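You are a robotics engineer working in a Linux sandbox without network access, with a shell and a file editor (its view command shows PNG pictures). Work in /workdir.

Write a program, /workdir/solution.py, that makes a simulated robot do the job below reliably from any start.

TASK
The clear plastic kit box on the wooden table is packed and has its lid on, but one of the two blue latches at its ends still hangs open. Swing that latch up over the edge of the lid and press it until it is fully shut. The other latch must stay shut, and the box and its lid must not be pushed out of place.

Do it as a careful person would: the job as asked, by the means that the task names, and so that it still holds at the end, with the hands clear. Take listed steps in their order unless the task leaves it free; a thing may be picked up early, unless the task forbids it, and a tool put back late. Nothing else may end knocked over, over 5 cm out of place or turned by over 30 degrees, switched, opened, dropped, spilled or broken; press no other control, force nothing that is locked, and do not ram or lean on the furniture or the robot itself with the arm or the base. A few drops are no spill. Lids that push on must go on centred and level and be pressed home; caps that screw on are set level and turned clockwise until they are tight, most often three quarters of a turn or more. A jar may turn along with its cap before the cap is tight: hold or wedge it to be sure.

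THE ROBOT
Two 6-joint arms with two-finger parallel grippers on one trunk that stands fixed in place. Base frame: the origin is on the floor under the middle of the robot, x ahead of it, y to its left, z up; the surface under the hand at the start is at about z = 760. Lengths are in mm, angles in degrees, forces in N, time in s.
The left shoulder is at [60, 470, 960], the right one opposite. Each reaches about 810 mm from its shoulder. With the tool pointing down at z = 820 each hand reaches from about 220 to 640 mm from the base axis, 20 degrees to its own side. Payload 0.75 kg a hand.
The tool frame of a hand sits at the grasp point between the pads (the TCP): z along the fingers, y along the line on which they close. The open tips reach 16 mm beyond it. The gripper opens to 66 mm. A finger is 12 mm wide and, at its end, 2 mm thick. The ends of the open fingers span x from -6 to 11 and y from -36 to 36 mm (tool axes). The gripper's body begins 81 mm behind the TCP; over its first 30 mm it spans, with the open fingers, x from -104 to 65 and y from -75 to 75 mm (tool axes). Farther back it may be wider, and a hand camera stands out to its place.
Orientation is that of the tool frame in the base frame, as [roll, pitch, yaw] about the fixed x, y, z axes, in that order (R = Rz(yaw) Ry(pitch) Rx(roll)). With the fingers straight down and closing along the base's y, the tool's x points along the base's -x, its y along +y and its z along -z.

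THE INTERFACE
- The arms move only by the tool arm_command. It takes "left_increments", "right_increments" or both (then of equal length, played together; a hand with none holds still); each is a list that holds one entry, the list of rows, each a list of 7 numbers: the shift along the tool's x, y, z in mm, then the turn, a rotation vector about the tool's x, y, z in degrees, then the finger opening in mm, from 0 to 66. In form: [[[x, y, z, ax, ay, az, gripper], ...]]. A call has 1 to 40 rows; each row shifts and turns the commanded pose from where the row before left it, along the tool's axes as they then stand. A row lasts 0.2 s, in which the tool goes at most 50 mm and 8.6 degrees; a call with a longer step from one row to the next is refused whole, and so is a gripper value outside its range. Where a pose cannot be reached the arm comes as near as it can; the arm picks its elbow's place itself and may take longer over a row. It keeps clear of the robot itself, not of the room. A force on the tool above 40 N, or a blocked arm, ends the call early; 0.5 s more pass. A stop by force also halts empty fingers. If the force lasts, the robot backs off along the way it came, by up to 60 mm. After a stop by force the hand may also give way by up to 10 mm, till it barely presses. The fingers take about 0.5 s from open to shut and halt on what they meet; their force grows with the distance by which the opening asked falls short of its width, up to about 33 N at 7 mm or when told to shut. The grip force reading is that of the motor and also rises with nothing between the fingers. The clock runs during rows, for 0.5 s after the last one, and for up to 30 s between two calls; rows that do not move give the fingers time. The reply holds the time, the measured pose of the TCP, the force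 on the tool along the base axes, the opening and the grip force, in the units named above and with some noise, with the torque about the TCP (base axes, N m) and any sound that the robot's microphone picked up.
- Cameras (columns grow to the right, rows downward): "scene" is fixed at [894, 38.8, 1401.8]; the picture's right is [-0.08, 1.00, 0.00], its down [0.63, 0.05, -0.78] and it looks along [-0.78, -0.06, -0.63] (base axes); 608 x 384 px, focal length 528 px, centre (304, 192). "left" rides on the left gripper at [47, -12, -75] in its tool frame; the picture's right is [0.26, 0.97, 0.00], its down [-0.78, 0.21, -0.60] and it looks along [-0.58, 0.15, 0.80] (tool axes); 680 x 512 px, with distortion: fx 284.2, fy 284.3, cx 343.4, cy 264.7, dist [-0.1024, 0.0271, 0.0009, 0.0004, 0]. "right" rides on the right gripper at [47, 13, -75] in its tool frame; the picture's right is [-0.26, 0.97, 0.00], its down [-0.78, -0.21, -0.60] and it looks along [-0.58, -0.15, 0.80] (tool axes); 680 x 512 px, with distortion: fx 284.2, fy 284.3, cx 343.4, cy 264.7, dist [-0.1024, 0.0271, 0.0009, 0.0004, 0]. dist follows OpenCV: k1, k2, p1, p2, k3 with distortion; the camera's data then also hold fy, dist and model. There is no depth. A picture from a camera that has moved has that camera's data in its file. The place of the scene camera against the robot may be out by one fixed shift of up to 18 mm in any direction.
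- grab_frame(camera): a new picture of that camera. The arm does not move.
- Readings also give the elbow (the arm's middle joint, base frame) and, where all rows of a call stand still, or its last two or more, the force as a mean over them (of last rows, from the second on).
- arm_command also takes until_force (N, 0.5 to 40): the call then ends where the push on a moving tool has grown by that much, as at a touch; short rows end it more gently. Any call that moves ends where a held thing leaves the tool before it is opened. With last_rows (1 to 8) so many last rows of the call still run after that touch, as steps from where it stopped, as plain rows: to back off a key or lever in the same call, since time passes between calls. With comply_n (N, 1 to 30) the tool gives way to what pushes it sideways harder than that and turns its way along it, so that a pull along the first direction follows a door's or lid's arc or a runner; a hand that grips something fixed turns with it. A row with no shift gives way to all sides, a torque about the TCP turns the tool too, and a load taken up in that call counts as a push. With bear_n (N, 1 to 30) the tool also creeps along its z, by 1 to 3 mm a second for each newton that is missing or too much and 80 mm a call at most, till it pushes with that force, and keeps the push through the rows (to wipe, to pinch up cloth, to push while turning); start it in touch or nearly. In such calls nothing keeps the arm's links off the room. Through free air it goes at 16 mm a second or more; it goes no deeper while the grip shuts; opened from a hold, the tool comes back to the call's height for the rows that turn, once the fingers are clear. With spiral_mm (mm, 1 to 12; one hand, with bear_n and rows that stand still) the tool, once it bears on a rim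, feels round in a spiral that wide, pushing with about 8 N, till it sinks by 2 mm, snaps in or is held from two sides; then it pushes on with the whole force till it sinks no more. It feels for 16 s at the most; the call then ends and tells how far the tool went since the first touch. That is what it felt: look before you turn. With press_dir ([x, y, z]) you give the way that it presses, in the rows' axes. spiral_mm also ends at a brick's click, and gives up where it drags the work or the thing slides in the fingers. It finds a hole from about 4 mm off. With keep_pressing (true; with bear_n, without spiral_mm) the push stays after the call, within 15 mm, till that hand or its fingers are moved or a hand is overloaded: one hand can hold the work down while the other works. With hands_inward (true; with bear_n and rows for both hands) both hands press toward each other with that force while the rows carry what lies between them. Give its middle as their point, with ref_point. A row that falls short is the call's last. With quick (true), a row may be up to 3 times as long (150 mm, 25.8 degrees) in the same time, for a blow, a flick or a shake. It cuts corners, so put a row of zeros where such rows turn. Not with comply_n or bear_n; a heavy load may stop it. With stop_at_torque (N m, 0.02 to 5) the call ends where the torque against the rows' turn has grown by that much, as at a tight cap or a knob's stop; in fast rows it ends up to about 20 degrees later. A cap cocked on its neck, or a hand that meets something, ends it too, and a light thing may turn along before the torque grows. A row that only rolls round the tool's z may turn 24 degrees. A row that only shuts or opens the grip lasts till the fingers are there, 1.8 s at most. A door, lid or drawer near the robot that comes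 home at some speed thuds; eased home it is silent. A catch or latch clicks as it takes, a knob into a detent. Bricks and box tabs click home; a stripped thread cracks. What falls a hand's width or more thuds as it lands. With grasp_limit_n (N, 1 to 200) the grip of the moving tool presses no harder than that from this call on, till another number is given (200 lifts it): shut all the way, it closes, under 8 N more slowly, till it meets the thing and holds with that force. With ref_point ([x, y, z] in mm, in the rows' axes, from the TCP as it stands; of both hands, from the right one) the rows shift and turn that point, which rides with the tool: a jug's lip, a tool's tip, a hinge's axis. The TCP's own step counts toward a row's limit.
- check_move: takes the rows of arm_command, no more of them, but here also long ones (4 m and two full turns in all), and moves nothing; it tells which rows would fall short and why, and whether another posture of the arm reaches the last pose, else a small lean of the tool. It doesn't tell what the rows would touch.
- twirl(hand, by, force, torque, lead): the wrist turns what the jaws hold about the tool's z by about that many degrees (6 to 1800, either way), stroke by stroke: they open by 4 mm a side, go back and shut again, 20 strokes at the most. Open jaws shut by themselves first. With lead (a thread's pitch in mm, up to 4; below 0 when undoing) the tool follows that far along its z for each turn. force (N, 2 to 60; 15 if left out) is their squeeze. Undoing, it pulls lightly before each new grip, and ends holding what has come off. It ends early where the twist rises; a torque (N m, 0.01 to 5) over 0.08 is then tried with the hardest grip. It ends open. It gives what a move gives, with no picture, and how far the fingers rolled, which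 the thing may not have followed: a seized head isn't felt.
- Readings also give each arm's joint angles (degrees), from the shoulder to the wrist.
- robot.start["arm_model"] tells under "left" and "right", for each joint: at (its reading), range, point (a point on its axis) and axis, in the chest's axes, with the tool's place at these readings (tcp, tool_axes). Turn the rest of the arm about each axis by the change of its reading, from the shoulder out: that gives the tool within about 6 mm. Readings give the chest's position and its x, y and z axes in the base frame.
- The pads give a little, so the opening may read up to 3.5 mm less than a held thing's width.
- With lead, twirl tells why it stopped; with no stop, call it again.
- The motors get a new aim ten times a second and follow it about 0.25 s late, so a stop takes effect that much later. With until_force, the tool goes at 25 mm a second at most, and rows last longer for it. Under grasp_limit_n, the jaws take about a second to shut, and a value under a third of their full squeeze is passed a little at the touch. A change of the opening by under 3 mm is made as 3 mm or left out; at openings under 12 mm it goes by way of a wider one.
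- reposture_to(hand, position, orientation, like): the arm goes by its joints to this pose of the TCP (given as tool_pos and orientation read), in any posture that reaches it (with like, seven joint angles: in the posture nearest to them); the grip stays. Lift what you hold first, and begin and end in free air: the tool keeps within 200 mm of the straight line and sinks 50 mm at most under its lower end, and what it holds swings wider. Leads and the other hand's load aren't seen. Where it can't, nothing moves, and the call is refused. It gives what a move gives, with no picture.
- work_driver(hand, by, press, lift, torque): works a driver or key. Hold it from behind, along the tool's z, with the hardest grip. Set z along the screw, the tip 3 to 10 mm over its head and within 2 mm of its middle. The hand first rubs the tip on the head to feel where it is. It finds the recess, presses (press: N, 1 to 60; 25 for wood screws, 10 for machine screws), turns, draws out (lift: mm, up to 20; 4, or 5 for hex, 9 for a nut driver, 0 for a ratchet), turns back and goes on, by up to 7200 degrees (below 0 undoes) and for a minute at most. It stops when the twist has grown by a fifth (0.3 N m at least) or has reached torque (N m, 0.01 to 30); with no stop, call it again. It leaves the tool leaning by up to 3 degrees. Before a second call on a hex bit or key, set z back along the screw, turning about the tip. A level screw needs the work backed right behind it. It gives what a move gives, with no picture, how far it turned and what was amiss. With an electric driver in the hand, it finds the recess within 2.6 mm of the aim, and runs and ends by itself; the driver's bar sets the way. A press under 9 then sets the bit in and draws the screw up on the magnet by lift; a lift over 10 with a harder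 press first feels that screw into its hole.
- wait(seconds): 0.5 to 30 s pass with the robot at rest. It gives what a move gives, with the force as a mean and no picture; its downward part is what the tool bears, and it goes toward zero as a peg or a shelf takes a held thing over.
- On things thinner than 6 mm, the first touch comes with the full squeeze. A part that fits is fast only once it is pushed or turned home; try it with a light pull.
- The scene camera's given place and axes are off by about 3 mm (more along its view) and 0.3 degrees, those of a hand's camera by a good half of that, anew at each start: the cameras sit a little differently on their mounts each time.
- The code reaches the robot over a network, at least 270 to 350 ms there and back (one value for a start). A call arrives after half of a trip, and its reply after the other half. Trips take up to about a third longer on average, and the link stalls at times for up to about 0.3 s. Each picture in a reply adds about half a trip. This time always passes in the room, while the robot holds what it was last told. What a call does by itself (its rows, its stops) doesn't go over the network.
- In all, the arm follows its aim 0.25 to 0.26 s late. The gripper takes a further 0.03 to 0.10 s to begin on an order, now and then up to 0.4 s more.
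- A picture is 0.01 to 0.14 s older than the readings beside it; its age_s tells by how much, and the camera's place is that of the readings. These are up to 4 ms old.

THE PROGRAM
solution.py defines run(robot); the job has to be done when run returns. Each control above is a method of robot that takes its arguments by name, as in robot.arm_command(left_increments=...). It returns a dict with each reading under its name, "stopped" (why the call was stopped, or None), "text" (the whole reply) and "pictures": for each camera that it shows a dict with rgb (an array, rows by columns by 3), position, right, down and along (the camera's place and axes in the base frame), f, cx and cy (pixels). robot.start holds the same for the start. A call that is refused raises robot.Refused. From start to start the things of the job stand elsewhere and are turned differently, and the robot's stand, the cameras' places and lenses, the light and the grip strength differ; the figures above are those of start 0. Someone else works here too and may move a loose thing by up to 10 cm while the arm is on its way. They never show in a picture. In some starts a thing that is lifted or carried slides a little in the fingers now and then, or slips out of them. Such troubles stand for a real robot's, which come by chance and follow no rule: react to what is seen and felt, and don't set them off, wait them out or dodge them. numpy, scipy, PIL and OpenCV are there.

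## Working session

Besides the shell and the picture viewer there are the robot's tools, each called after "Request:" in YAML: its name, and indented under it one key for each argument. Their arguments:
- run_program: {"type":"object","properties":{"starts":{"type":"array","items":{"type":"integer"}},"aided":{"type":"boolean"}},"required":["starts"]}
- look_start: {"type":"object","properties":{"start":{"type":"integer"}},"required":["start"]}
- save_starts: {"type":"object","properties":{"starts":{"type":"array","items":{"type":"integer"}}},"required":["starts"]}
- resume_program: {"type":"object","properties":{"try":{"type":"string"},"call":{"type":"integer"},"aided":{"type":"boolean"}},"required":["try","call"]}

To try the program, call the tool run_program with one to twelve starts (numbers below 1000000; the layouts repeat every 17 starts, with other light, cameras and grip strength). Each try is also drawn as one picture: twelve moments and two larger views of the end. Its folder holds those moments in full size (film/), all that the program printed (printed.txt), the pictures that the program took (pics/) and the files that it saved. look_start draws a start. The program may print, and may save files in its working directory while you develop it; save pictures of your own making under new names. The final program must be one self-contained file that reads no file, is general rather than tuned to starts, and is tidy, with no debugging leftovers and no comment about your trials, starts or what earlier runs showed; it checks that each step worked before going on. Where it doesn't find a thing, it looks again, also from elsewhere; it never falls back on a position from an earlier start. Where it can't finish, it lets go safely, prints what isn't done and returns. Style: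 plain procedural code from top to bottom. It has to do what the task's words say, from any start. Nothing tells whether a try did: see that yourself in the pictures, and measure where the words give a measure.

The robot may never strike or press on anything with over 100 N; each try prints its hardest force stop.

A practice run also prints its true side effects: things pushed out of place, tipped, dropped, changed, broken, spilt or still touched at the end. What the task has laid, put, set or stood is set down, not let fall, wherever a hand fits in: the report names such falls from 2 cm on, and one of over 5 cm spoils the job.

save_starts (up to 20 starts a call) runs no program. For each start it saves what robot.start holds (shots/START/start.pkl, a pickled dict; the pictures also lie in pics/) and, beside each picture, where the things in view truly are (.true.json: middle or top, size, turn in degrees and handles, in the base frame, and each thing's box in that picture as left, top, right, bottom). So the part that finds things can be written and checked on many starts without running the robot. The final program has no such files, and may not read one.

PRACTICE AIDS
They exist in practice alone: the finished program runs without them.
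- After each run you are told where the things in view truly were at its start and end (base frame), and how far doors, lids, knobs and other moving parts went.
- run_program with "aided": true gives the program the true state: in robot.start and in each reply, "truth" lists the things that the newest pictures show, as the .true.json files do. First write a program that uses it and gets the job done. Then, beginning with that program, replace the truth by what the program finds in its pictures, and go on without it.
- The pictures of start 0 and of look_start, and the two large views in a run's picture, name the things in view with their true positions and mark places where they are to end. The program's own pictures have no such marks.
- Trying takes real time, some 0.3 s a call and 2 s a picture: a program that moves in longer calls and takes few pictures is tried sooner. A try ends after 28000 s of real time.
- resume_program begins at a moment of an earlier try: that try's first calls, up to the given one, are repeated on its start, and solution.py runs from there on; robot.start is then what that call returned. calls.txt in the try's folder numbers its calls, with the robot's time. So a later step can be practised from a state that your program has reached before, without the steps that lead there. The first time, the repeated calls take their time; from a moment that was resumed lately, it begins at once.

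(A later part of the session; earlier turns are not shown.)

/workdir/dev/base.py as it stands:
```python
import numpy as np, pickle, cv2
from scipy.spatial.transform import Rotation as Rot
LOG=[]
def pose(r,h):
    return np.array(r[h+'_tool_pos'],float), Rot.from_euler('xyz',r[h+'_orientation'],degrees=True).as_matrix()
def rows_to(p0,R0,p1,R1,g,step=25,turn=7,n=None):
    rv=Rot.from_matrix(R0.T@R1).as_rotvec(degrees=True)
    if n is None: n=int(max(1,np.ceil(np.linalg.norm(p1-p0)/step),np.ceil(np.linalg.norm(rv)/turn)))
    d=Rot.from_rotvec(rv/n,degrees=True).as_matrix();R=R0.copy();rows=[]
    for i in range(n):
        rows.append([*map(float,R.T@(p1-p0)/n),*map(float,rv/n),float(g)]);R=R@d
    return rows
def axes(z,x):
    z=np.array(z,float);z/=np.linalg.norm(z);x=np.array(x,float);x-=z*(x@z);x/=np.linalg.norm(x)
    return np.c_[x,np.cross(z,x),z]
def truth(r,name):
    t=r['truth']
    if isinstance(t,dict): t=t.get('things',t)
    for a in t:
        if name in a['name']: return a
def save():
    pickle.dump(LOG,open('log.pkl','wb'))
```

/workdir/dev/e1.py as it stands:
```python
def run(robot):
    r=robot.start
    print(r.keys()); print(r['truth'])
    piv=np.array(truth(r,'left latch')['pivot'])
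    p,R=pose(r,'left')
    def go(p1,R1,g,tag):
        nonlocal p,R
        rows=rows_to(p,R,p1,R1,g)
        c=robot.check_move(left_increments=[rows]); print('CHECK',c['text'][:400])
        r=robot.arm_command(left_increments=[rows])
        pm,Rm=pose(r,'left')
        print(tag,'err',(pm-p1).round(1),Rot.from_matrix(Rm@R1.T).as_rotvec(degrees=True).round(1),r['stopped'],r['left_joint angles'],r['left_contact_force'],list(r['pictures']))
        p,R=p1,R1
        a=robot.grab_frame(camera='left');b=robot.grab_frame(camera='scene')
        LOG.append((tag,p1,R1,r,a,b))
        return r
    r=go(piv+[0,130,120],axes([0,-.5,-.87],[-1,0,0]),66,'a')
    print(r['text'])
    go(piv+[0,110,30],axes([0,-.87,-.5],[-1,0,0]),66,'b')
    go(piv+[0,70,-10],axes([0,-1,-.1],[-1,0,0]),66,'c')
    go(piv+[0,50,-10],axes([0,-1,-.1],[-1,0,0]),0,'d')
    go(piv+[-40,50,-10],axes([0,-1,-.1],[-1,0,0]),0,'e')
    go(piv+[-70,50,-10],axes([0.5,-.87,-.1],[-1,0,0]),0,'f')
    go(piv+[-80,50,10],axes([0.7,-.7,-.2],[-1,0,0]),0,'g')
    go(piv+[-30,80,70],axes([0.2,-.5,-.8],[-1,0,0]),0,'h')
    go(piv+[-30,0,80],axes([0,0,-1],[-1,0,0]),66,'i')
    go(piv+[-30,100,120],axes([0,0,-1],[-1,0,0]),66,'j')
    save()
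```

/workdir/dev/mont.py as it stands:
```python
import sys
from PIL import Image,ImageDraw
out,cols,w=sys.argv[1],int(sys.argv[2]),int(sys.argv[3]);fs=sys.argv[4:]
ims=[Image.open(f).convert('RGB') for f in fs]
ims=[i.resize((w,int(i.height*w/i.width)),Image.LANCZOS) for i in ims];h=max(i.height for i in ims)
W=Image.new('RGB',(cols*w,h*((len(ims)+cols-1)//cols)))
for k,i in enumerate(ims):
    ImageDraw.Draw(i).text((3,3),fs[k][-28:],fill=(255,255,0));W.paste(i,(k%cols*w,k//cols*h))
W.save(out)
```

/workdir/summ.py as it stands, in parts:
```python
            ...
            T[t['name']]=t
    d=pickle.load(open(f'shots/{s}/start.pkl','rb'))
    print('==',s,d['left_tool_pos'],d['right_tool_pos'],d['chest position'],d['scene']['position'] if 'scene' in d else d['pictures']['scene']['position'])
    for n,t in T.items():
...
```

View /workdir/pics/z.png

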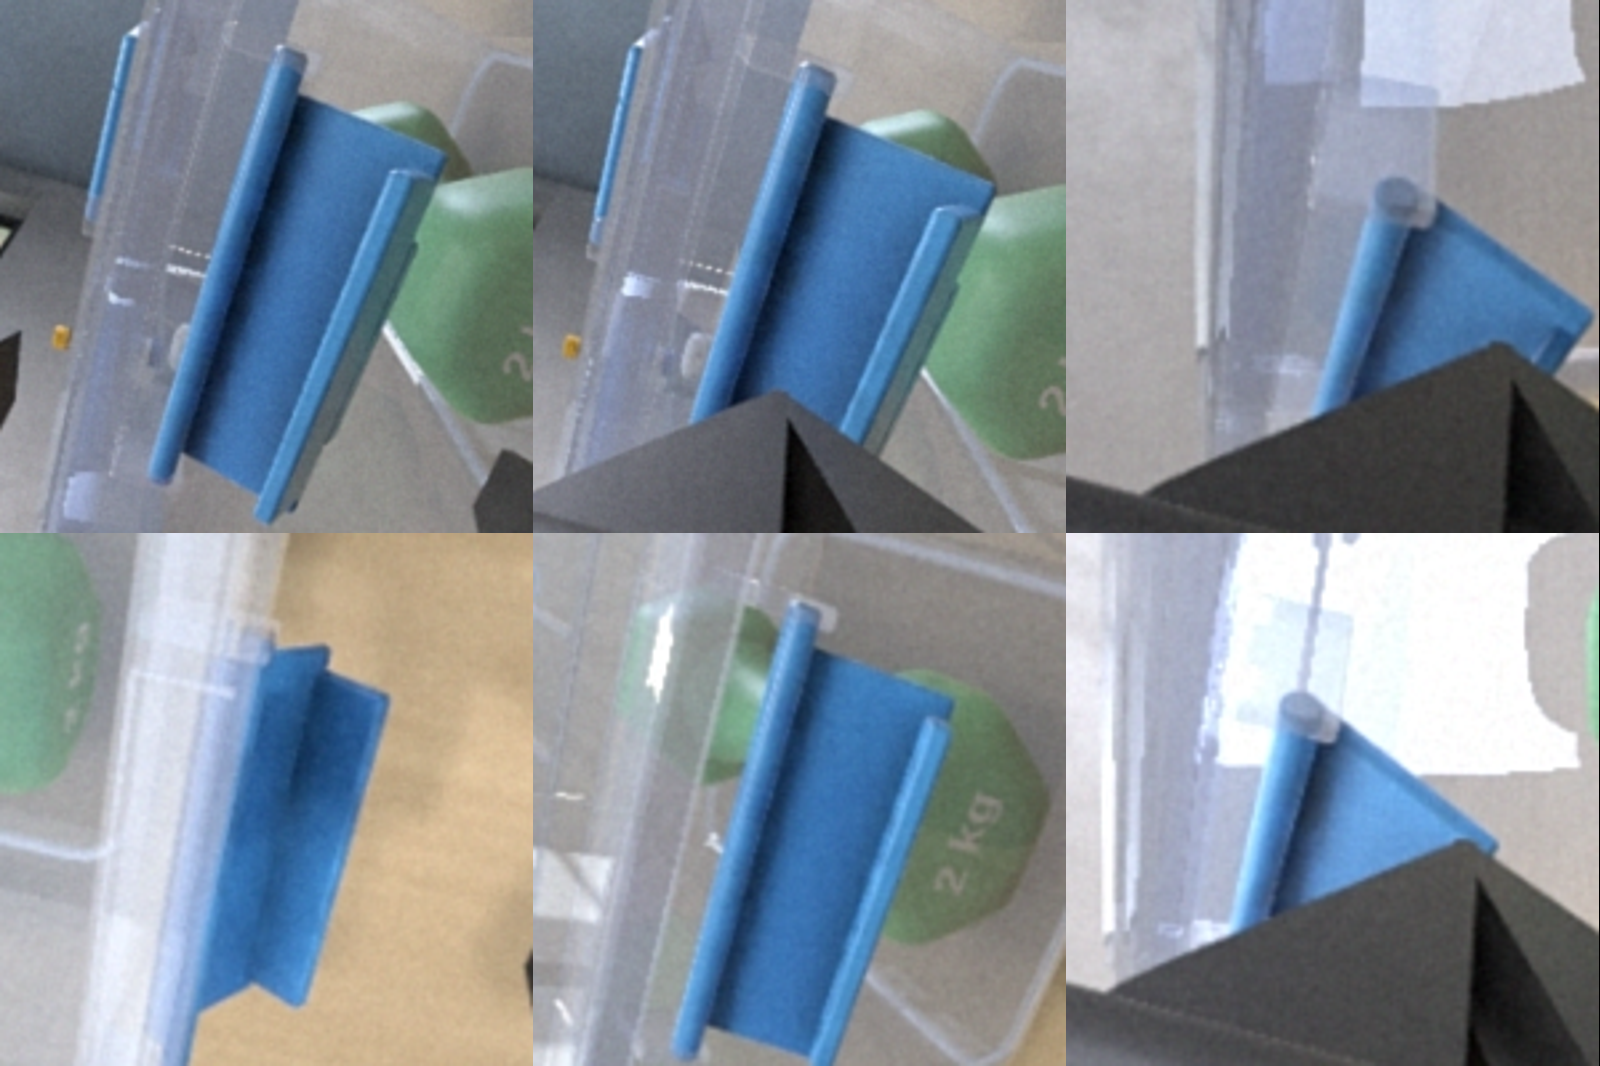

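```bash
cd /workdir; cat > dev/fitlib.py <<'E'
import numpy as np, cv2, json, pickle
from scipy.spatial.transform import Rotation as Rot
from scipy.optimize import least_squares
def blueness(rgb):
    f=cv2.GaussianBlur(rgb.astype(np.float32),(0,0),0.7)
    return (f[...,2]-f[...,0])/(f[...,2]+f[...,0]+30)
def Kof(c): return np.array([[c['f'],0,c['cx']],[0,c.get('fy',c['f']),c['cy']],[0,0,1.]])
def Dof(c): return np.array(c.get('dist',np.zeros(5)),float)
def Cof(c):
    return Rot.from_matrix(np.c_[c['right'],c['down'],c['along']]).as_matrix(),np.array(c['position'],float)
def undist(px,c):
    return cv2.undistortPointsIter(np.asarray(px,float).reshape(-1,1,2),Kof(c),Dof(c),None,None,(3,30,1e-9)).reshape(-1,2)
def proj(Pc,c):
    return cv2.projectPoints(np.asarray(Pc,float),np.zeros(3),np.zeros(3),Kof(c),Dof(c))[0].reshape(-1,2)
def block(a,o,u): return np.array([[x,y,z] for x in a for y in o for z in u],float)
def sd(pts,V):
    h=V[cv2.convexHull(V.astype(np.float32)*1000,returnPoints=False)[:,0]]
    e=np.roll(h,-1,0)-h; n=np.c_[e[:,1],-e[:,0]]/(np.linalg.norm(e,axis=1)[:,None]+1e-12)
    return (pts@n.T-(h*n).sum(1)).max(1)
def latch(s,ang):
    t=np.linspace(0,2*np.pi,12,endpoint=False)
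    pin=np.array([[x,s['r']*np.cos(a),s['r']*np.sin(a)] for x in(-s['pl'],s['pl']) for a in t])
    P=[pin,block((-s['w'],s['w']),(s['o0'],s['o1']),(s['u0'],s['u1'])),
       block((-s['hw'],s['hw']),(s['ho'],s['o1']),(s['hu0'],s['hu1'])),
       block((-s['tw'],s['tw']),(s['o0'],s['to']),(s['tu0'],s['tu1']))]
    R=Rot.from_euler('x',-ang,degrees=True).as_matrix()
    return [p@R.T for p in P]
def handle(s):
    u=(s['gu0'],s['gu1']);L=s['gl'];b=s['gb']
    return [block((s['ga0'],s['ga1']),(-166-L,-166+L),u),block((s['ga0'],s['ga2']),(-166-L,-166-L+b),u),block((s['ga0'],s['ga2']),(-166+L-b,-166+L),u)]
def far(s): return [p*[-1,-1,1]+[0,-332,0] for p in latch(s,0)]
S0=dict(r=3,pl=41,w=37,o0=3,o1=5.5,u0=0,u1=28,hw=34,ho=-8,hu0=25.5,hu1=28,tw=22,to=12,tu0=25,tu1=27,gu0=26,gu1=32,gl=55,gb=10,ga0=-30,ga1=-18,ga2=24)
def draw(rgb,parts,c,k=4):
    im=cv2.resize(rgb,None,fx=k,fy=k,interpolation=cv2.INTER_CUBIC)
    for p in parts:
        if (p[:,2]<5).any(): continue
        V=p[:,:2]/p[:,2:];h=V[cv2.convexHull(V.astype(np.float32)*1000,returnPoints=False)[:,0]]
        q=np.concatenate([np.linspace(a,b,6) for a,b in zip(h,np.roll(h,-1,0))])
        cv2.polylines(im,[np.round((proj(np.c_[q,np.ones(len(q))],c)+.5)*k-.5).astype(np.int32)],True,(255,0,0),1)
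    return im
def edge_points(rgb,thr=0.2):
    b=blueness(rgb); k=3
    B=cv2.resize(b,None,fx=k,fy=k,interpolation=cv2.INTER_LINEAR)
    cs,_=cv2.findContours((B>thr).astype(np.uint8),cv2.RETR_LIST,cv2.CHAIN_APPROX_NONE)
    P=np.concatenate([c[::4,0] for c in cs if len(c)>60]);P=(P+.5)/k-.5
    dark=cv2.dilate(((cv2.GaussianBlur(rgb,(0,0),1).max(2)<90)&(b<.08)).astype(np.uint8),np.ones((7,7),np.uint8))
    I=np.round(P).astype(int).clip(0,[rgb.shape[1]-1,rgb.shape[0]-1])
    ok=(dark[I[:,1],I[:,0]]==0)&(I.min(1)>2)&(I[:,0]<rgb.shape[1]-3)&(I[:,1]<rgb.shape[0]-3)
    return P[ok]
E
cat > dev/f1.py <<'E'
import sys; sys.path.insert(0,'dev')
from fitlib import *
from PIL import Image
L=pickle.load(open('runs/002_start4/log.pkl','rb'))
print(L[0][4].keys())
T=[]
for l in L[:9]:
    c=l[4]['pictures']['left'];b=blueness(c['rgb'])
    T.append(cv2.resize(np.clip(b*400+50,0,255).astype(np.uint8),(510,384)))
Image.fromarray(np.vstack([np.hstack(T[i:i+3]) for i in (0,3,6)])).save('pics/z.png')
c=L[2][4]['pictures']['left'];print((blueness(c['rgb'])[150,290:425:2]*100).astype(int))
E
python3 dev/f1.py
```

```text
dict_keys(['stopped', 'text', 'taken', 'truth', 'pictures'])
[ 5  4  5  6  6  7  6  5  6  5  5  5  5  5  5  5  6  6  6  7 17 28 34 40
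 44 44 42 44 40 41 40 39 39 40 39 38 38 39 40 39 39 39 39 38 39 39 38 38
 31 35 40 39 39 30 19 18 18 16 10  7  6  6  5  4  4  4  4  3]
```

View /workdir/pics/z.png

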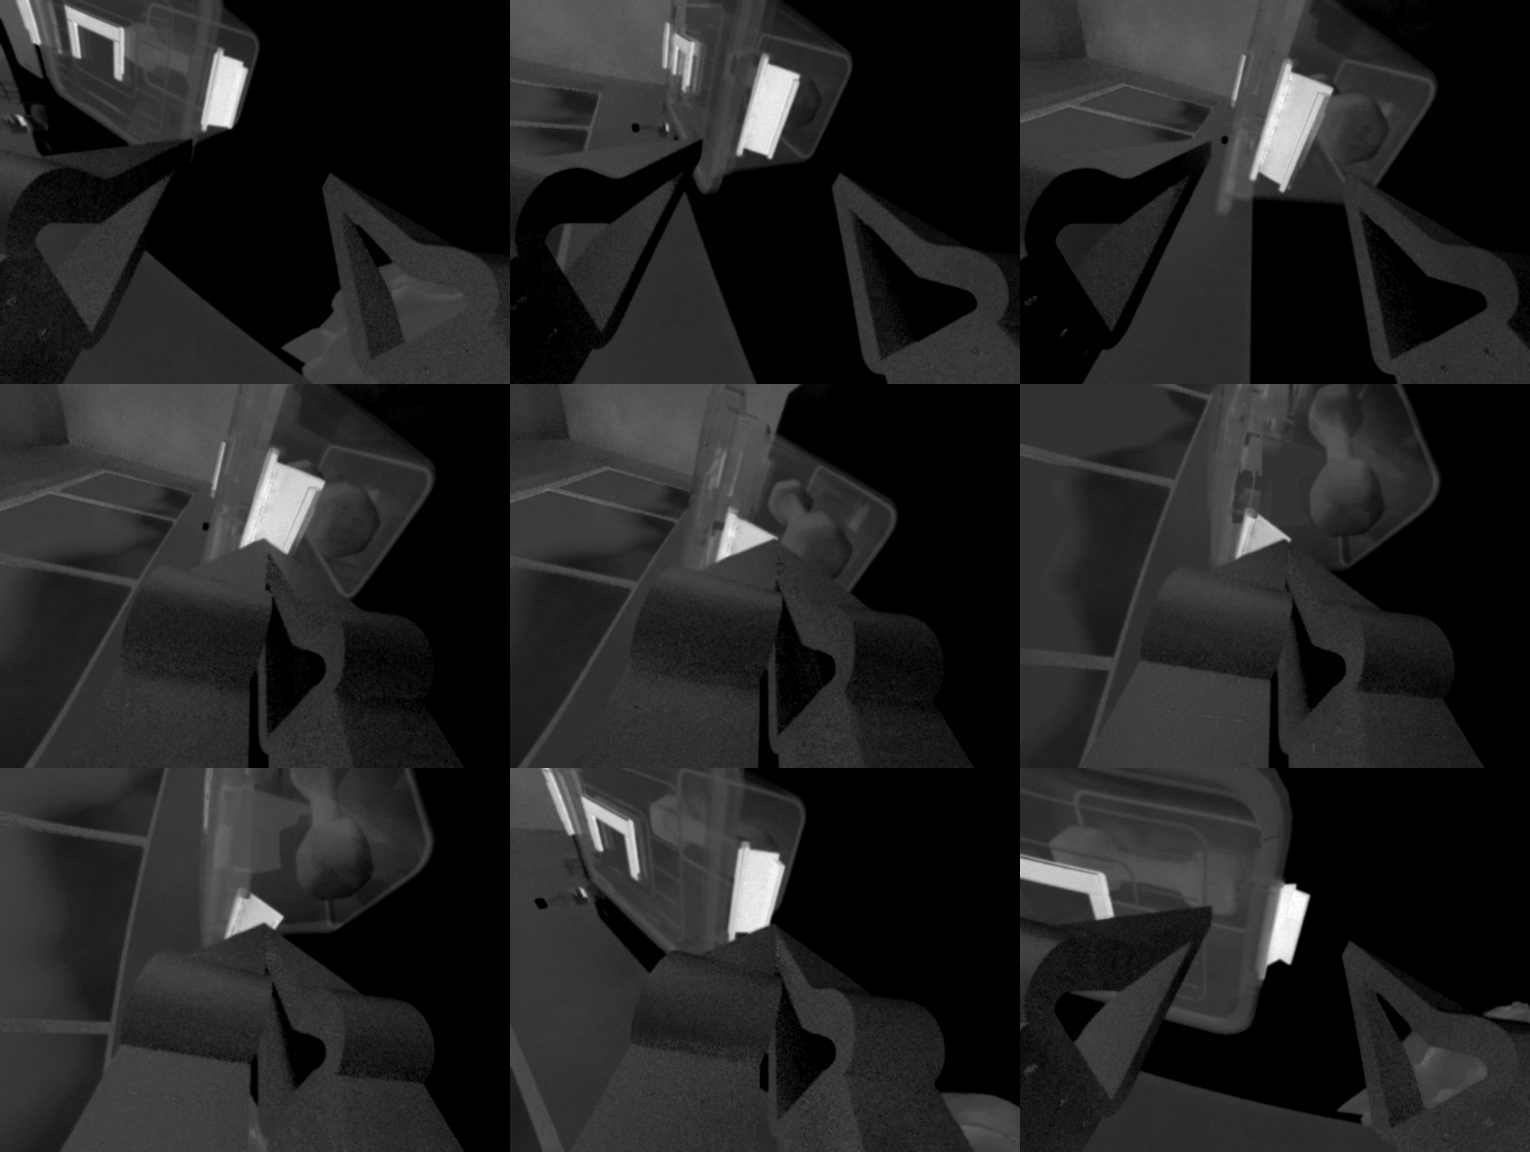

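```bash
cd /workdir; cat > dev/f2.py <<'E'
import sys; sys.path.insert(0,'dev')
from fitlib import *
from PIL import Image
from scipy.sparse import lil_matrix
V=[]
for s in range(17):
    d=pickle.load(open(f'shots/{s}/start.pkl','rb'));c=d['pictures']['scene']
    t=[t for t in json.load(open(f'shots/{s}/pics/000_scene.true.json'))['things'] if 'left latch' in t['name']][0]
    V.append(dict(c=c,piv=np.array(t['pivot']),hand=False))
L=pickle.load(open('runs/002_start4/log.pkl','rb'))
for i in (0,1,2,3,7): V.append(dict(c=L[i][4]['pictures']['left'],piv=np.array([470,16,898.]),hand=True))
def cam_parts(parts,v,x):
    Rc,pc=Cof(v['c']);R=Rot.from_rotvec(x[3:],degrees=True).as_matrix()
    return [((p@R.T+v['piv']+x[:3])-pc)@Rc for p in parts]
def model(s): return latch(s,148)+handle(s)+far(s)
def res(parts,v,x):
    return np.min([sd(v['pts'],p[:,:2]/p[:,2:]) for p in cam_parts(parts,v,x)],0)*v['c']['f']
s=dict(S0)
for v in V:
    c=v['c'];P=edge_points(c['rgb'],.22);v['pts']=undist(P,c)
    # coarse: match the latch blob
    n,lab,st,ce=cv2.connectedComponentsWithStats((blueness(c['rgb'])>.25).astype(np.uint8))
    Rc,pc=Cof(c);q=(v['piv']+[0,9,-13]-pc)@Rc;u=proj([q],c)[0]
    k=min([k for k in range(1,n) if st[k,4]>200],key=lambda k:np.linalg.norm(ce[k]-u))
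    w=np.r_[undist(ce[k],c)[0],1];x=np.r_[Rc@(w*q[2]-q),0,0,0]
    if v is V[20] or v is V[21]: x=V[19]['x'].copy() if v is V[20] else V[17]['x'].copy()
    M=model(s)
    for sc,lim in((6,40),(3,15),(1,6)):
        v['pts']=undist(P,c);v['pts']=v['pts'][np.abs(res(M,v,x))<lim]
        x=least_squares(lambda x:np.r_[res(M,v,x),x[3:]*(.3 if v['hand'] else 10)],x,loss='cauchy',f_scale=sc).x
    v['x']=x;print(len(v['pts']),x.round(1),np.median(np.abs(res(M,v,x))).round(2))
keys=[k for k in s if k not in('u0',)]
def full(z):
    s2=dict(s);s2.update(zip(keys,z[:len(keys)]));M=model(s2);out=[]
    for i,v in enumerate(V):
        x=z[len(keys)+6*i:][:6];out.append(res(M,v,x)*(1 if v['hand'] else .7));out.append(x[3:]*(.1 if v['hand'] else 3))
    out.append((z[:len(keys)]-[s[k] for k in keys])*.3)
    return np.concatenate(out)
z=np.r_[[s[k] for k in keys],np.concatenate([v['x'] for v in V])]
J=lil_matrix((len(full(z)),len(z)));J[:,:len(keys)]=1;o=0
for i,v in enumerate(V): n=len(v['pts'])+3;J[o:o+n,len(keys)+6*i:len(keys)+6*i+6]=1;o+=n
z=least_squares(full,z,jac_sparsity=J,loss='cauchy',f_scale=.5,max_nfev=60,diff_step=None).x
s.update(zip(keys,z[:len(keys)]));print({k:round(float(a),1) for k,a in s.items()})
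T=[]
for i,v in enumerate(V):
    x=z[len(keys)+6*i:][:6];print(x.round(1),np.median(np.abs(res(model(s),v,x))).round(2))
    if i in(3,8,9,11,17,18,19,21):
        cp=cam_parts(model(s),v,x);im=draw(v['c']['rgb'],cp,v['c']);u=proj([cp[1].mean(0)],v['c'])[0]*4;h=400 if v['hand'] else 200
        T.append(np.array(Image.fromarray(im).crop((int(u[0]-h),int(u[1]-h),int(u[0]+h),int(u[1]+h))).resize((420,420),Image.LANCZOS)))
Image.fromarray(np.vstack([np.hstack(T[:4]),np.hstack(T[4:])])).save('pics/z.png')
E
time python3 dev/f2.py
```

```text
345 [21.4  2.1  6.4  3.1 -0.  -1.9] 0.46
301 [-4.7  1.3 -2.3  0.2 -2.6 -0. ] 0.41
338 [-8.4  5.3 -1.7  0.1 -2.4 -0.2] 0.35
317 [-3.5  9.7  5.7  0.5 -0.1 -0. ] 0.55
353 [15.   3.3 11.7  3.  -0.  -1.2] 1.1
321 [ 3.2 -7.2 -1.1  0.  -3.7 -0.4] 0.42
380 [-6.3 14.8  2.8  0.  -0.  -0. ] 0.54
305 [ 7.5 -5.5  7.9  2.1 -1.5 -1.4] 0.33
353 [ 8.5 -0.7  1.7  0.  -0.  -0.6] 0.78
324 [-5.9  4.8  1.1  0.5  0.   1. ] 0.61
319 [-0.6  3.6  8.3  0.6 -0.  -0.4] 0.56
361 [-3.2  9.  -5.2 -0.  -2.7  0.3] 0.3
365 [  3.1  -6.5 -13.9  -1.1  -0.    0.4] 0.66
406 [-14.3  -1.9 -10.   -3.   -0.    0.6] 0.51
315 [17.7 -2.1  2.1  0.3 -2.2  0.2] 0.44
369 [10.7 12.4  5.2  0.7 -0.1 -0.1] 0.46
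366 [  2.3  -3.7 -14.7  -5.   -0.    1.6] 0.4
525 [ 1.   7.5  9.   2.4 -2.2 -1.7] 0.84
466 [ 0.8  7.3 -2.6  0.5 -3.2 -0.8] 0.55
404 [-0.1 -3.7 -6.8 -0.6 -4.3  3.9] 0.84
336 [ 0.  -0.1 -6.  -0.7 -3.6  2.3] 0.39
544 [ 1.3  2.2  1.5  1.  -2.3 -1.2] 1.09
{'r': 3.0, 'pl': 40.9, 'w': 36.9, 'o0': 4.4, 'o1': 4.4, 'u0': 0.0, 'u1': 27.5, 'hw': 33.0, 'ho': -9.2, 'hu0': 26.0, 'hu1': 28.5, 'tw': 21.8, 'to': 12.6, 'tu0': 25.2, 'tu1': 26.9, 'gu0': 25.6, 'gu1': 30.1, 'gl': 53.8, 'gb': 11.2, 'ga0': -31.0, 'ga1': -17.6, 'ga2': 22.8}
[21.6  1.9  6.3  2.3 -0.  -1.6] 0.39
[-4.9  1.7 -2.4  0.2 -2.3 -0.1] 0.36
[-8.5  5.4 -1.7  0.2 -2.1 -0.5] 0.33
[-3.5  9.9  5.6  0.4 -0.2 -0.1] 0.33
[15.   3.2 11.8  3.1 -0.  -1.4] 0.87
[ 3.2 -7.6 -0.8 -0.5 -3.4 -0.1] 0.4
[-6.4 14.5  2.8  0.1 -0.2 -0.2] 0.24
[ 7.6 -5.5  7.9  1.5 -1.4 -1.2] 0.24
[ 8.5 -0.4  1.5 -0.  -0.1 -0.6] 0.38
[-5.9  4.8  1.2  0.3 -0.   1.1] 0.34
[-0.6  3.9  8.1  0.6 -0.1 -0.4] 0.29
[-3.2  8.  -4.9 -0.5 -2.4  0.6] 0.26
[  3.1  -6.3 -13.7  -1.4  -0.    0.5] 0.37
[-14.4  -2.9  -9.5  -3.1  -0.    0.7] 0.39
[17.5 -1.9  2.   0.3 -2.   0.1] 0.27
[10.7 12.3  5.   0.8 -0.2 -0.3] 0.44
[  2.   -4.7 -14.2  -4.8  -0.1   1.6] 0.54
[ 0.8  7.4  9.2  1.8 -2.5 -1.5] 0.8
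[ 0.7  7.1 -2.4  0.6 -3.3 -0.7] 0.36
[-0.1 -4.1 -6.9 -0.7 -4.   3.9] 0.6
[-0.  -1.  -6.2 -0.8 -3.6  2.5] 0.48
[ 1.   2.1  1.5  0.7 -2.9 -1.2] 0.53
real	0m42.539s
user	0m41.487s
sys	0m0.262s
```

View /workdir/pics/z.png

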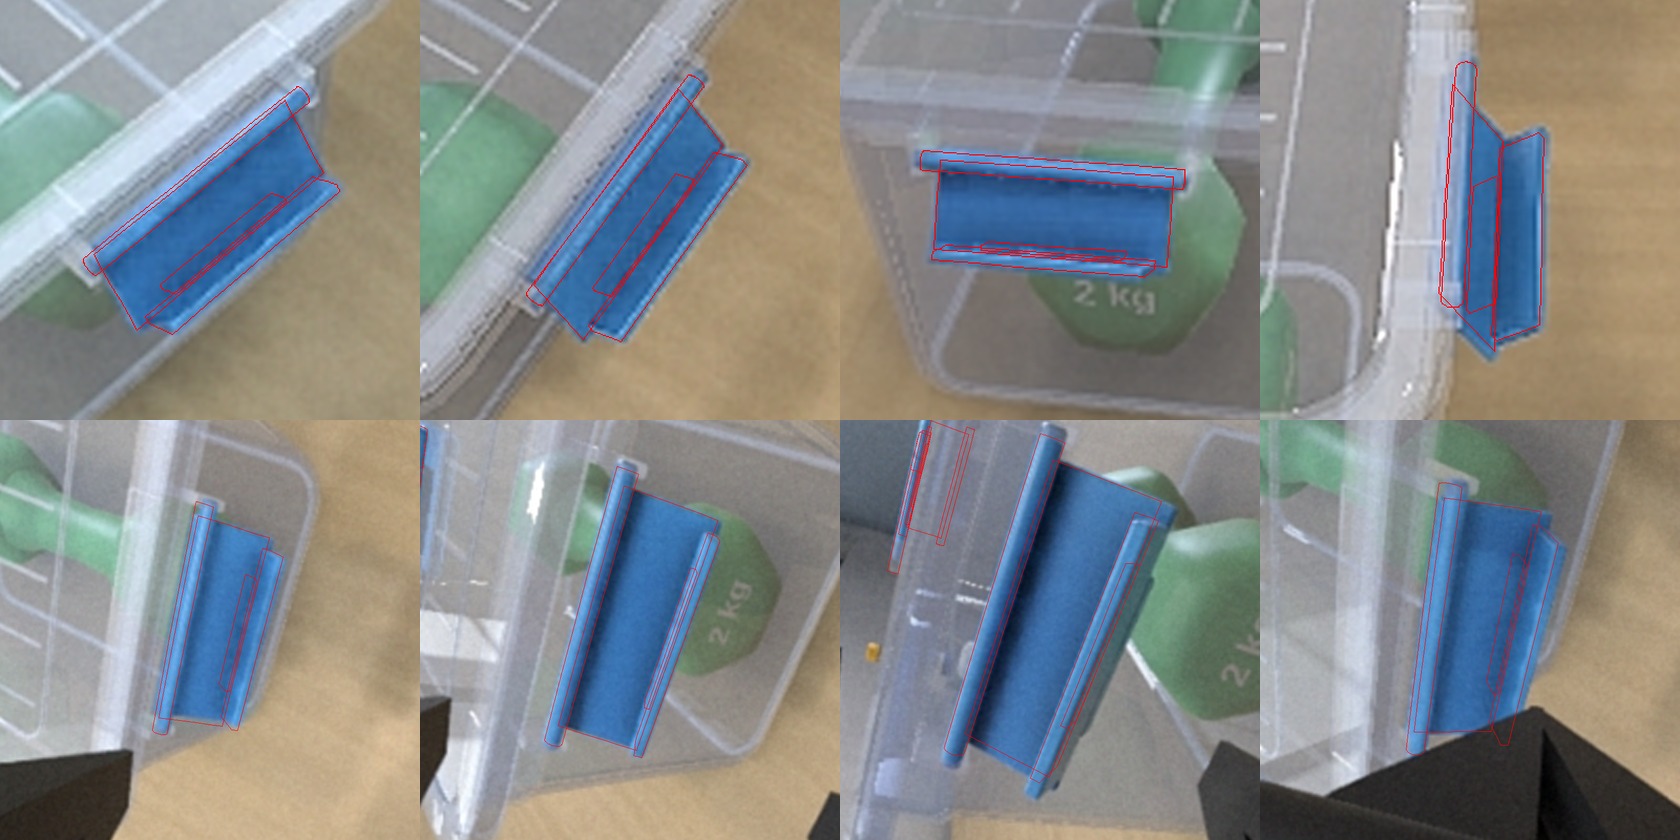

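```bash
cd /workdir; cat > dev/e2.py <<'E'
S=dict(S0);S.update(o0=3,o1=5.3,u1=28,hw=33,ho=-9,hu0=25.8,hu1=28.3,to=12.6,tu0=25.2,tu1=27.2,gu0=26,gu1=31,gl=54,gb=11,ga0=-31,ga1=-18,ga2=23)
def fit(c,piv,Rb,ang,coarse=False,freeang=True):
    P=undist(edge_points(c['rgb'],.22),c);Rc,pc=Cof(c)
    def parts(x): 
        R=Rot.from_rotvec(x[3:6],degrees=True).as_matrix()@Rb
        return [((p@R.T+piv+x[:3])-pc)@Rc for p in latch(S,ang+x[6])]
    def res(x,pts): return np.min([sd(pts,p[:,:2]/p[:,2:]) for p in parts(x)],0)*c['f']
    x=np.zeros(7)
    if coarse:
        n,lab,st,ce=cv2.connectedComponentsWithStats((blueness(c['rgb'])>.25).astype(np.uint8))
        q=parts(x)[1].mean(0);k=1+np.argmax(st[1:,4]);w=np.r_[undist(ce[k],c)[0],1];x[:3]=Rc@(w*q[2]-q)
    for sc,lim in((8,30),(3,12),(1,5)):
        pts=P[np.abs(res(x,P))<lim]
        def f(x):
            r=res(x,pts)/sc;r=np.sign(r)*np.sqrt(np.log1p(r*r))
            return np.r_[r,x[:3]/10,x[3:6]*[2,.5,.5],x[6]*(.1 if freeang else 10)]
        x=least_squares(f,x).x
    return piv+x[:3],Rot.from_rotvec(x[3:6],degrees=True).as_matrix()@Rb,ang+x[6],np.median(np.abs(res(x,pts)))
def run(robot):
    r=robot.start
    piv=np.array(truth(r,'left latch')['pivot']);Rb=np.eye(3);ang=148
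    p,R=pose(r,'left')
    TIP=np.array([0,33,16.])
    def send(p1,R1,tag,g=66,step=25):
        nonlocal p,R,r
        r=robot.arm_command(left_increments=[rows_to(p,R,p1,R1,g,step)])
        p,R=p1,R1;LOG.append((tag,p1,R1,r))
        if r['stopped']: print('STOP',r['stopped'])
        extra=[l for l in r['text'].split('\n') if not l.startswith(('left','right','chest','t:'))]
        if extra: print('   ',extra)
    def tip():
        pm,Rm=pose(r,'left');return pm+Rm@TIP
    def servo(t,R1,tag,n=4,tol=1.0):
        for i in range(n):
            pm,Rm=pose(r,'left');e=t-tip()
            if np.linalg.norm(e)<tol: break
            Rn=R1
            send(p+R@TIP+e-Rn@TIP,Rn,tag,step=5)
    def look(tag,coarse=False,freeang=True):
        nonlocal piv,Rb,ang
        a=robot.grab_frame(camera='left');LOG.append((tag+' pic',a,r))
        piv,Rb,ang,m=fit(a['pictures']['left'],piv,Rb,ang,coarse,freeang)
        tr=truth(a,'left latch');bx=truth(a,'storage')
        print(tag,'tip',(Rb.T@(tip()-piv)).round(1),'cmd-meas',(p+R@TIP-tip()).round(1),'piv',piv.round(1),Rot.from_matrix(Rb).as_rotvec(degrees=True).round(1),'ang %.0f m %.2f'%(ang,m),'| true',tr and tr['now'],tr and tr['pivot'],'F',r['left_contact_force'])
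    R1=axes([0,-1,-.05],[-1,0,0])
    R2=axes([0,-.87,-.5],[-1,0,0])
    send(piv+[0,130,60],R2,'a');look('a',True,False)
    send(piv+[0,80,-5],R1,'b');look('b',True,False)
    servo(piv+[0,40,-38],R1,'c');look('c',False,False)
    for o,u in [(20,-38),(5,-37),(-3,-36),(-2,-32),(2,-29),(6,-26),(10,-22),(12,-16),(13,-8),(13,0),(13,8),(13,15),(13,19)]:
        servo(piv+Rb@[0,o,u],R1,'p',n=3);look(f'{o},{u}')
    for k in range(12):
        send(p+Rb@[0,-2,0],R,'push');look('push')
        if truth(LOG[-1][1],'left latch')['now']<1: break
    send(p+Rb@[0,50,0],R,'back');look('back')
    send(piv+[0,110,60],R2,'a');look('a',True)
    save()
E
cat dev/base.py dev/fitlib.py dev/e2.py > solution.py
```

```text
(no output)
```

Request:
run_program:
  starts: [4]
  aided: true

```text
start 4: the program ran to its end; ended at 101 s after 86 calls; force stops 2, the hardest at 40 N; side effects: none; picture: runs/003_start4/film.png
truly, at the start (base frame, mm): table box left latch middle [470.0, 23.0, 879.0], turned to 148.0 degrees (shut 0.0, open 150.0); table box carry handle middle [457.0, -150.0, 927.0], turned to -0.0 degrees (shut 0.0, open 92.0); box lid middle [470.0, -150.0, 916.0], turned -90.0 degrees; storage box middle [470.0, -150.0, 840.0], turned -90.0 degrees; hand weight middle [470.0, -150.0, 798.0], turned -90.0 degrees; table box right latch middle [470.0, -320.0, 918.0], turned to -0.0 degrees (shut 0.0, open 150.0)
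truly, at the end (base frame, mm): table box left latch middle [483.0, 19.0, 914.0], turned to 25.9 degrees (shut 0.0, open 150.0); table box carry handle middle [462.0, -156.0, 927.0], turned to -0.0 degrees (shut 0.0, open 92.0); box lid middle [475.0, -157.0, 916.0], turned -92.0 degrees; storage box middle [476.0, -159.0, 840.0], turned -92.0 degrees; hand weight middle [476.0, -159.0, 798.0], turned -92.0 degrees; table box right latch middle [469.0, -328.0, 918.0], turned to -0.0 degrees (shut 0.0, open 150.0); tee shirt middle [786.0, 410.0, 782.0], its own corners (two of the hem, then the upper outer ends) [[1041.0, 296.0, 763.0], [1040.0, 459.0, 769.0], [696.0, 505.0, 795.0], [685.0, 303.0, 806.0]], the middle of its top edge [565.0, 414.0, 768.0], 34% lying open
truly, parts that move: table box left latch turns from 0 (shut) to 150 (open) degrees: 148 at the start, 25.5 to 148 on the way, 25.9 at the end; table box carry handle turns from 0 (shut) to 92 (open) degrees: -0 at the start, -0 to -0 on the way, -0 at the end; table box right latch turns from 0 (shut) to 150 (open) degrees: -0 at the start, -0 to -0 on the way, -0 at the end
5]
    ['stops so far: 2, the hardest at 40 N']
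push tip [-2.   6.8 18.6] cmd-meas [ -7.    1.1 165.8] piv [489.9  37.6 919.7] [-0.9 -3.2 -3.2] ang 65 m 1.14 | true 25.9 [482.0, 7.0, 898.0] F [-1.4, 3.5, -5.5]
    ['stops so far: 2, the hardest at 40 N']
push tip [-2.   4.  18.5] cmd-meas [ -6.9   1.4 164.5] piv [489.6  38.1 920.9] [-0.9 -2.9 -3.1] ang 64 m 1.19 | true 25.9 [482.0, 7.0, 898.0] F [-4.4, 4.4, -4.0]
    ['stops so far: 2, the hardest at 40 N']
push tip [-1.8  0.5 18.3] cmd-meas [ -6.8   1.5 162.9] piv [489.4  39.5 922.7] [-0.8 -2.7 -3.3] ang 63 m 0.99 | true 25.9 [482.0, 7.0, 898.0] F [-5.0, 3.7, -3.3]
    ['stops so far: 2, the hardest at 40 N']
push tip [-1.9 -1.6 19.1] cmd-meas [ -6.9   1.4 161. ] piv [489.6  39.7 923.8] [-0.8 -2.5 -3.2] ang 62 m 1.09 | true 25.9 [482.0, 7.0, 898.0] F [-7.9, 4.8, -2.5]
    ['stops so far: 2, the hardest at 40 N']
push tip [-2.6 -6.2 17.7] cmd-meas [ -6.6   1.8 159.8] piv [490.   41.9 926.4] [-0.7 -2.  -3.5] ang 61 m 0.89 | true 25.9 [482.0, 7.0, 898.0] F [-7.2, 5.5, -0.8]
    ['stops so far: 2, the hardest at 40 N']
push tip [-2.3 -8.3 16.9] cmd-meas [ -6.9   0.9 158.9] piv [489.9  42.9 928. ] [-0.7 -1.7 -3.7] ang 61 m 0.93 | true 25.9 [482.0, 7.0, 898.0] F [-7.5, 5.9, -1.3]
    ['stops so far: 2, the hardest at 40 N']
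push tip [ -2.4 -11.9  15.6] cmd-meas [ -6.7   1.3 157.7] piv [489.8  44.2 930.6] [-0.6 -1.7 -3.9] ang 59 m 0.62 | true 25.9 [482.0, 7.0, 898.0] F [-9.1, 6.5, -0.1]
    ['stops so far: 2, the hardest at 40 N']
push tip [ -2.  -14.1  16.4] cmd-meas [ -7.5   1.  155.5] piv [490.2  44.6 932. ] [-0.6 -1.5 -4. ] ang 58 m 0.61 | true 25.9 [482.0, 7.0, 898.0] F [-12.3, 7.4, 0.2]
    ['stops so far: 2, the hardest at 40 N']
push tip [ -2.2 -17.4  14.5] cmd-meas [ -7.1   1.2 154.8] piv [490.1  45.8 934.5] [-0.6 -1.3 -4.1] ang 57 m 0.56 | true 25.9 [482.0, 7.0, 898.0] F [-10.6, 7.4, 1.5]
    ['stops so far: 2, the hardest at 40 N']
push tip [ -1.7 -19.2  14.4] cmd-meas [ -7.6   0.5 153.3] piv [490.1  46.4 936.1] [-0.6 -1.3 -4.1] ang 57 m 0.54 | true 25.9 [482.0, 7.0, 898.0] F [-13.9, 9.2, 1.3]
    ['stops so far: 2, the hardest at 40 N']
back tip [ 1.5 16.9 -2.1] cmd-meas [ -9.1   5.3 162.1] piv [489.8  55.7 943.5] [-0.5 -4.3 -1.1] ang 61 m 0.30 | true 25.9 [482.0, 7.0, 898.0] F [18.1, -8.3, -5.9]
    ['stops so far: 2, the hardest at 40 N']
a tip [-14.3 146.2 -58.9] cmd-meas [ 16.2 -11.3 130.8] piv [470.9  33.3 896.6] [-0.5 -2.6 -5.6] ang 25 m 0.31 | true 25.9 [482.0, 7.0, 898.0] F [7.0, -3.1, -0.5]
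```

```bash
cd /workdir; head -24 runs/003_start4/printed.txt | cut -c1-330;  python3 dev/mont.py pics/z.png 4 420 $(ls runs/003_start4/pics/*left.png | sed -n '4p;7p;9p;11p;13p;14p;16p;17p')
```

```text
a tip [-15.7 121.7  26.3] cmd-meas [ 4.   1.9 -0.7] piv [472.1  24.  896.4] [-0.2 -0.7 -4.6] ang 148 m 0.14 | true 148.0 [470.0, 16.0, 898.0] F [-13.1, 3.9, 0.6]
b tip [  0.5  85.2 -28.5] cmd-meas [ 1.7  0.  -2.9] piv [470.9   4.9 890.1] [-0.7 -4.1  2.1] ang 148 m 0.54 | true 148.0 [470.0, 16.0, 898.0] F [-12.1, 5.8, 6.4]
c tip [  1.5  35.5 -38.7] cmd-meas [ 1.8 -0.5 -3.3] piv [469.6  10.7 892. ] [-1.5 -6.   7.1] ang 148 m 0.89 | true 148.0 [470.0, 16.0, 898.0] F [-12.3, 7.6, 6.7]
20,-38 tip [ -0.4  15.6 -39.4] cmd-meas [ 1.  -0.3 -0.1] piv [469.8  14.4 892.3] [-1.5 -3.8  2.9] ang 147 m 0.62 | true 148.0 [470.0, 16.0, 898.0] F [-6.3, 4.1, 2.6]
5,-37 tip [  0.9   1.8 -37. ] cmd-meas [ 1.4 -0.1 -3.4] piv [469.6  17.3 892.5] [-1.6 -3.  -0.5] ang 145 m 0.50 | true 148.0 [470.0, 16.0, 898.0] F [-9.3, 6.4, 6.0]
-3,-36 tip [  2.5  -5.7 -35. ] cmd-meas [ 0.5 -0.8 -2.9] piv [469.6  19.3 892.9] [-1.6 -2.2 -2.3] ang 145 m 0.41 | true 148.0 [470.0, 16.0, 898.0] F [-13.7, 8.7, 6.1]
-2,-32 tip [ -3.1   1.7 -38.1] cmd-meas [ 5.2  0.2 18. ] piv [469.4  17.8 892.6] [-1.6 -2.7 -1.4] ang 145 m 0.45 | true 148.0 [470.0, 16.0, 898.0] F [8.1, -5.7, -10.2]
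2,-29 tip [ -2.    0.6 -33.5] cmd-meas [10.   0.2 31.8] piv [469.8  19.1 892.9] [-1.6 -2.6 -1.7] ang 147 m 0.26 | true 147.6 [470.0, 16.0, 898.0] F [-4.7, 1.9, -12.4]
6,-26 tip [ -3.   13.7 -30.3] cmd-meas [ 3.4 -5.8 48.5] piv [474.4  15.2 892.5] [-1.6 -4.1  1.3] ang 157 m 1.05 | true 130.6 [474.0, 15.0, 898.0] F [23.1, -8.6, -26.0]
10,-22 tip [ -3.2  13.3 -30.8] cmd-meas [ 7.8 -9.2 71.9] piv [476.4  12.4 895.3] [-1.6 -4.8  3.5] ang 144 m 0.75 | true 133.8 [476.0, 13.0, 901.0] F [11.6, -2.7, -33.1]
STOP stopped in row 4 (left hand): the force on the tool passed its limit at 40 N (the readings are from after the stop); the commanded pose is now the measured one
    ['stops so far: 1, the hardest at 40 N', 'stopped in row 4 (left hand): the force on the tool passed its limit at 40 N (the readings are from after the stop); the commanded pose is now the measured one']
    ['stops so far: 1, the hardest at 40 N']
    ['stops so far: 1, the hardest at 40 N']
12,-16 tip [ -1.6   4.4 -39.9] cmd-meas [  7.5 -15.4 126.2] piv [477.   22.6 900.5] [-1.7 -1.8 -3.9] ang 147 m 2.89 | true 132.4 [477.0, 14.0, 898.0] F [1.8, 3.1, -20.0]
STOP stopped in row 7 (left hand): the force on the tool passed its limit at 40 N (the readings are from after the stop); the commanded pose is now the measured one
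    ['stops so far: 2, the hardest at 40 N', 'stopped in row 7 (left hand): the force on the tool passed its limit at 40 N (the readings are from after the stop); the commanded pose is now the measured one']
    ['stops so far: 2, the hardest at 40 N']
    ['stops so far: 2, the hardest at 40 N']
13,-8 tip [ 0.9 10.2 -3.8] cmd-meas [  1.2  -3.1 177.5] piv [487.   22.1 904.8] [-1.5 -3.1 -2.9] ang 92 m 1.52 | true 38.3 [482.0, 7.0, 898.0] F [-0.3, 1.1, -8.7]
    ['stops so far: 2, the hardest at 40 N']
    ['stops so far: 2, the hardest at 40 N']
    ['stops so far: 2, the hardest at 40 N']
13,0 tip [ -2.1  -2.1 -10.3] cmd-meas [ -1.1   1.6 169.9] piv [488.5  37.4 917.5] [-1.1 -3.5 -3.6] ang 71 m 1.50 | true 25.9 [482.0, 7.0, 898.0] F [16.8, -10.6, -7.5]
```

View /workdir/pics/z.png

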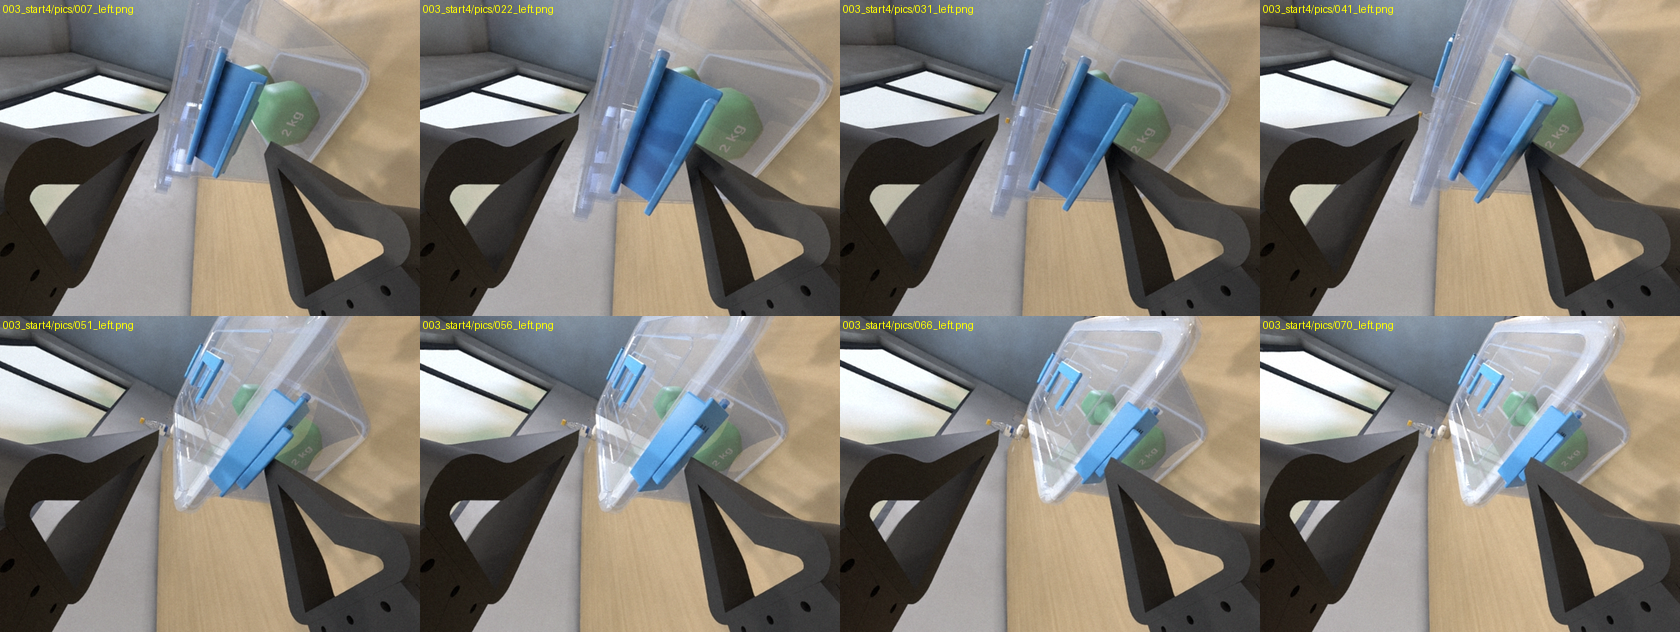

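```bash
cd /workdir; cat > dev/e3.py <<'E'
def run(robot):
    r=robot.start;LOG.append(r)
    piv=np.array(truth(r,'left latch')['pivot'])
    p,R=pose(r,'left')
    def send(p1,R1,tag,g=66,step=25,pic=False,n=None):
        nonlocal p,R,r
        r=robot.arm_command(left_increments=[rows_to(p,R,p1,R1,g,step,n=n)])
        p,R=p1,R1
        LOG.append((tag,p1,R1,r,robot.grab_frame(camera='left') if pic else None))
        if r['stopped']: print('STOP',r['stopped'])
    R1=axes([0,-1,0],[-1,0,0])
    send(piv+[0,130,60],axes([0,-.87,-.5],[-1,0,0]),'a',pic=True)
    send(piv+[0,110,40],axes([0,-1,-.25],[-1,0,0]),'a',pic=True)
    send(piv+[0,65,-15],R1,'b',pic=True)
    for d,n in [([0,0,4],12),([0,0,-4],12),([0,3,0],8),([0,-3,0],8),([3,0,0],6),([-3,0,0],10),([3,0,0],4),([0,3,2],8),([0,-3,-2],8)]:
        for k in range(n): send(p+d,R,str(d),pic=k==n-1 or k==n//2)
    r=robot.wait(seconds=3);LOG.append(('wait',p,R,r,None))
    send(p+[0,0,40],R,'slow',n=20,pic=True)
    send(p+[0,0,-40],R,'slow',n=20,pic=True)
    send(p+[0,0,40],R,'fast',n=2,pic=True)
    send(p+[0,0,-40],R,'fast',n=2,pic=True)
    send(p,axes([0,-1,.2],[-1,0,0]),'tilt',pic=True)
    send(p,axes([0,-1,.35],[-1,0,0]),'tilt',pic=True)
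    robot.grab_frame(camera='scene')
    send(p+[0,0,30],R1,'tilt',pic=True)
    save()
E
cat dev/base.py dev/e3.py > solution.py
```

```text
(no output)
```

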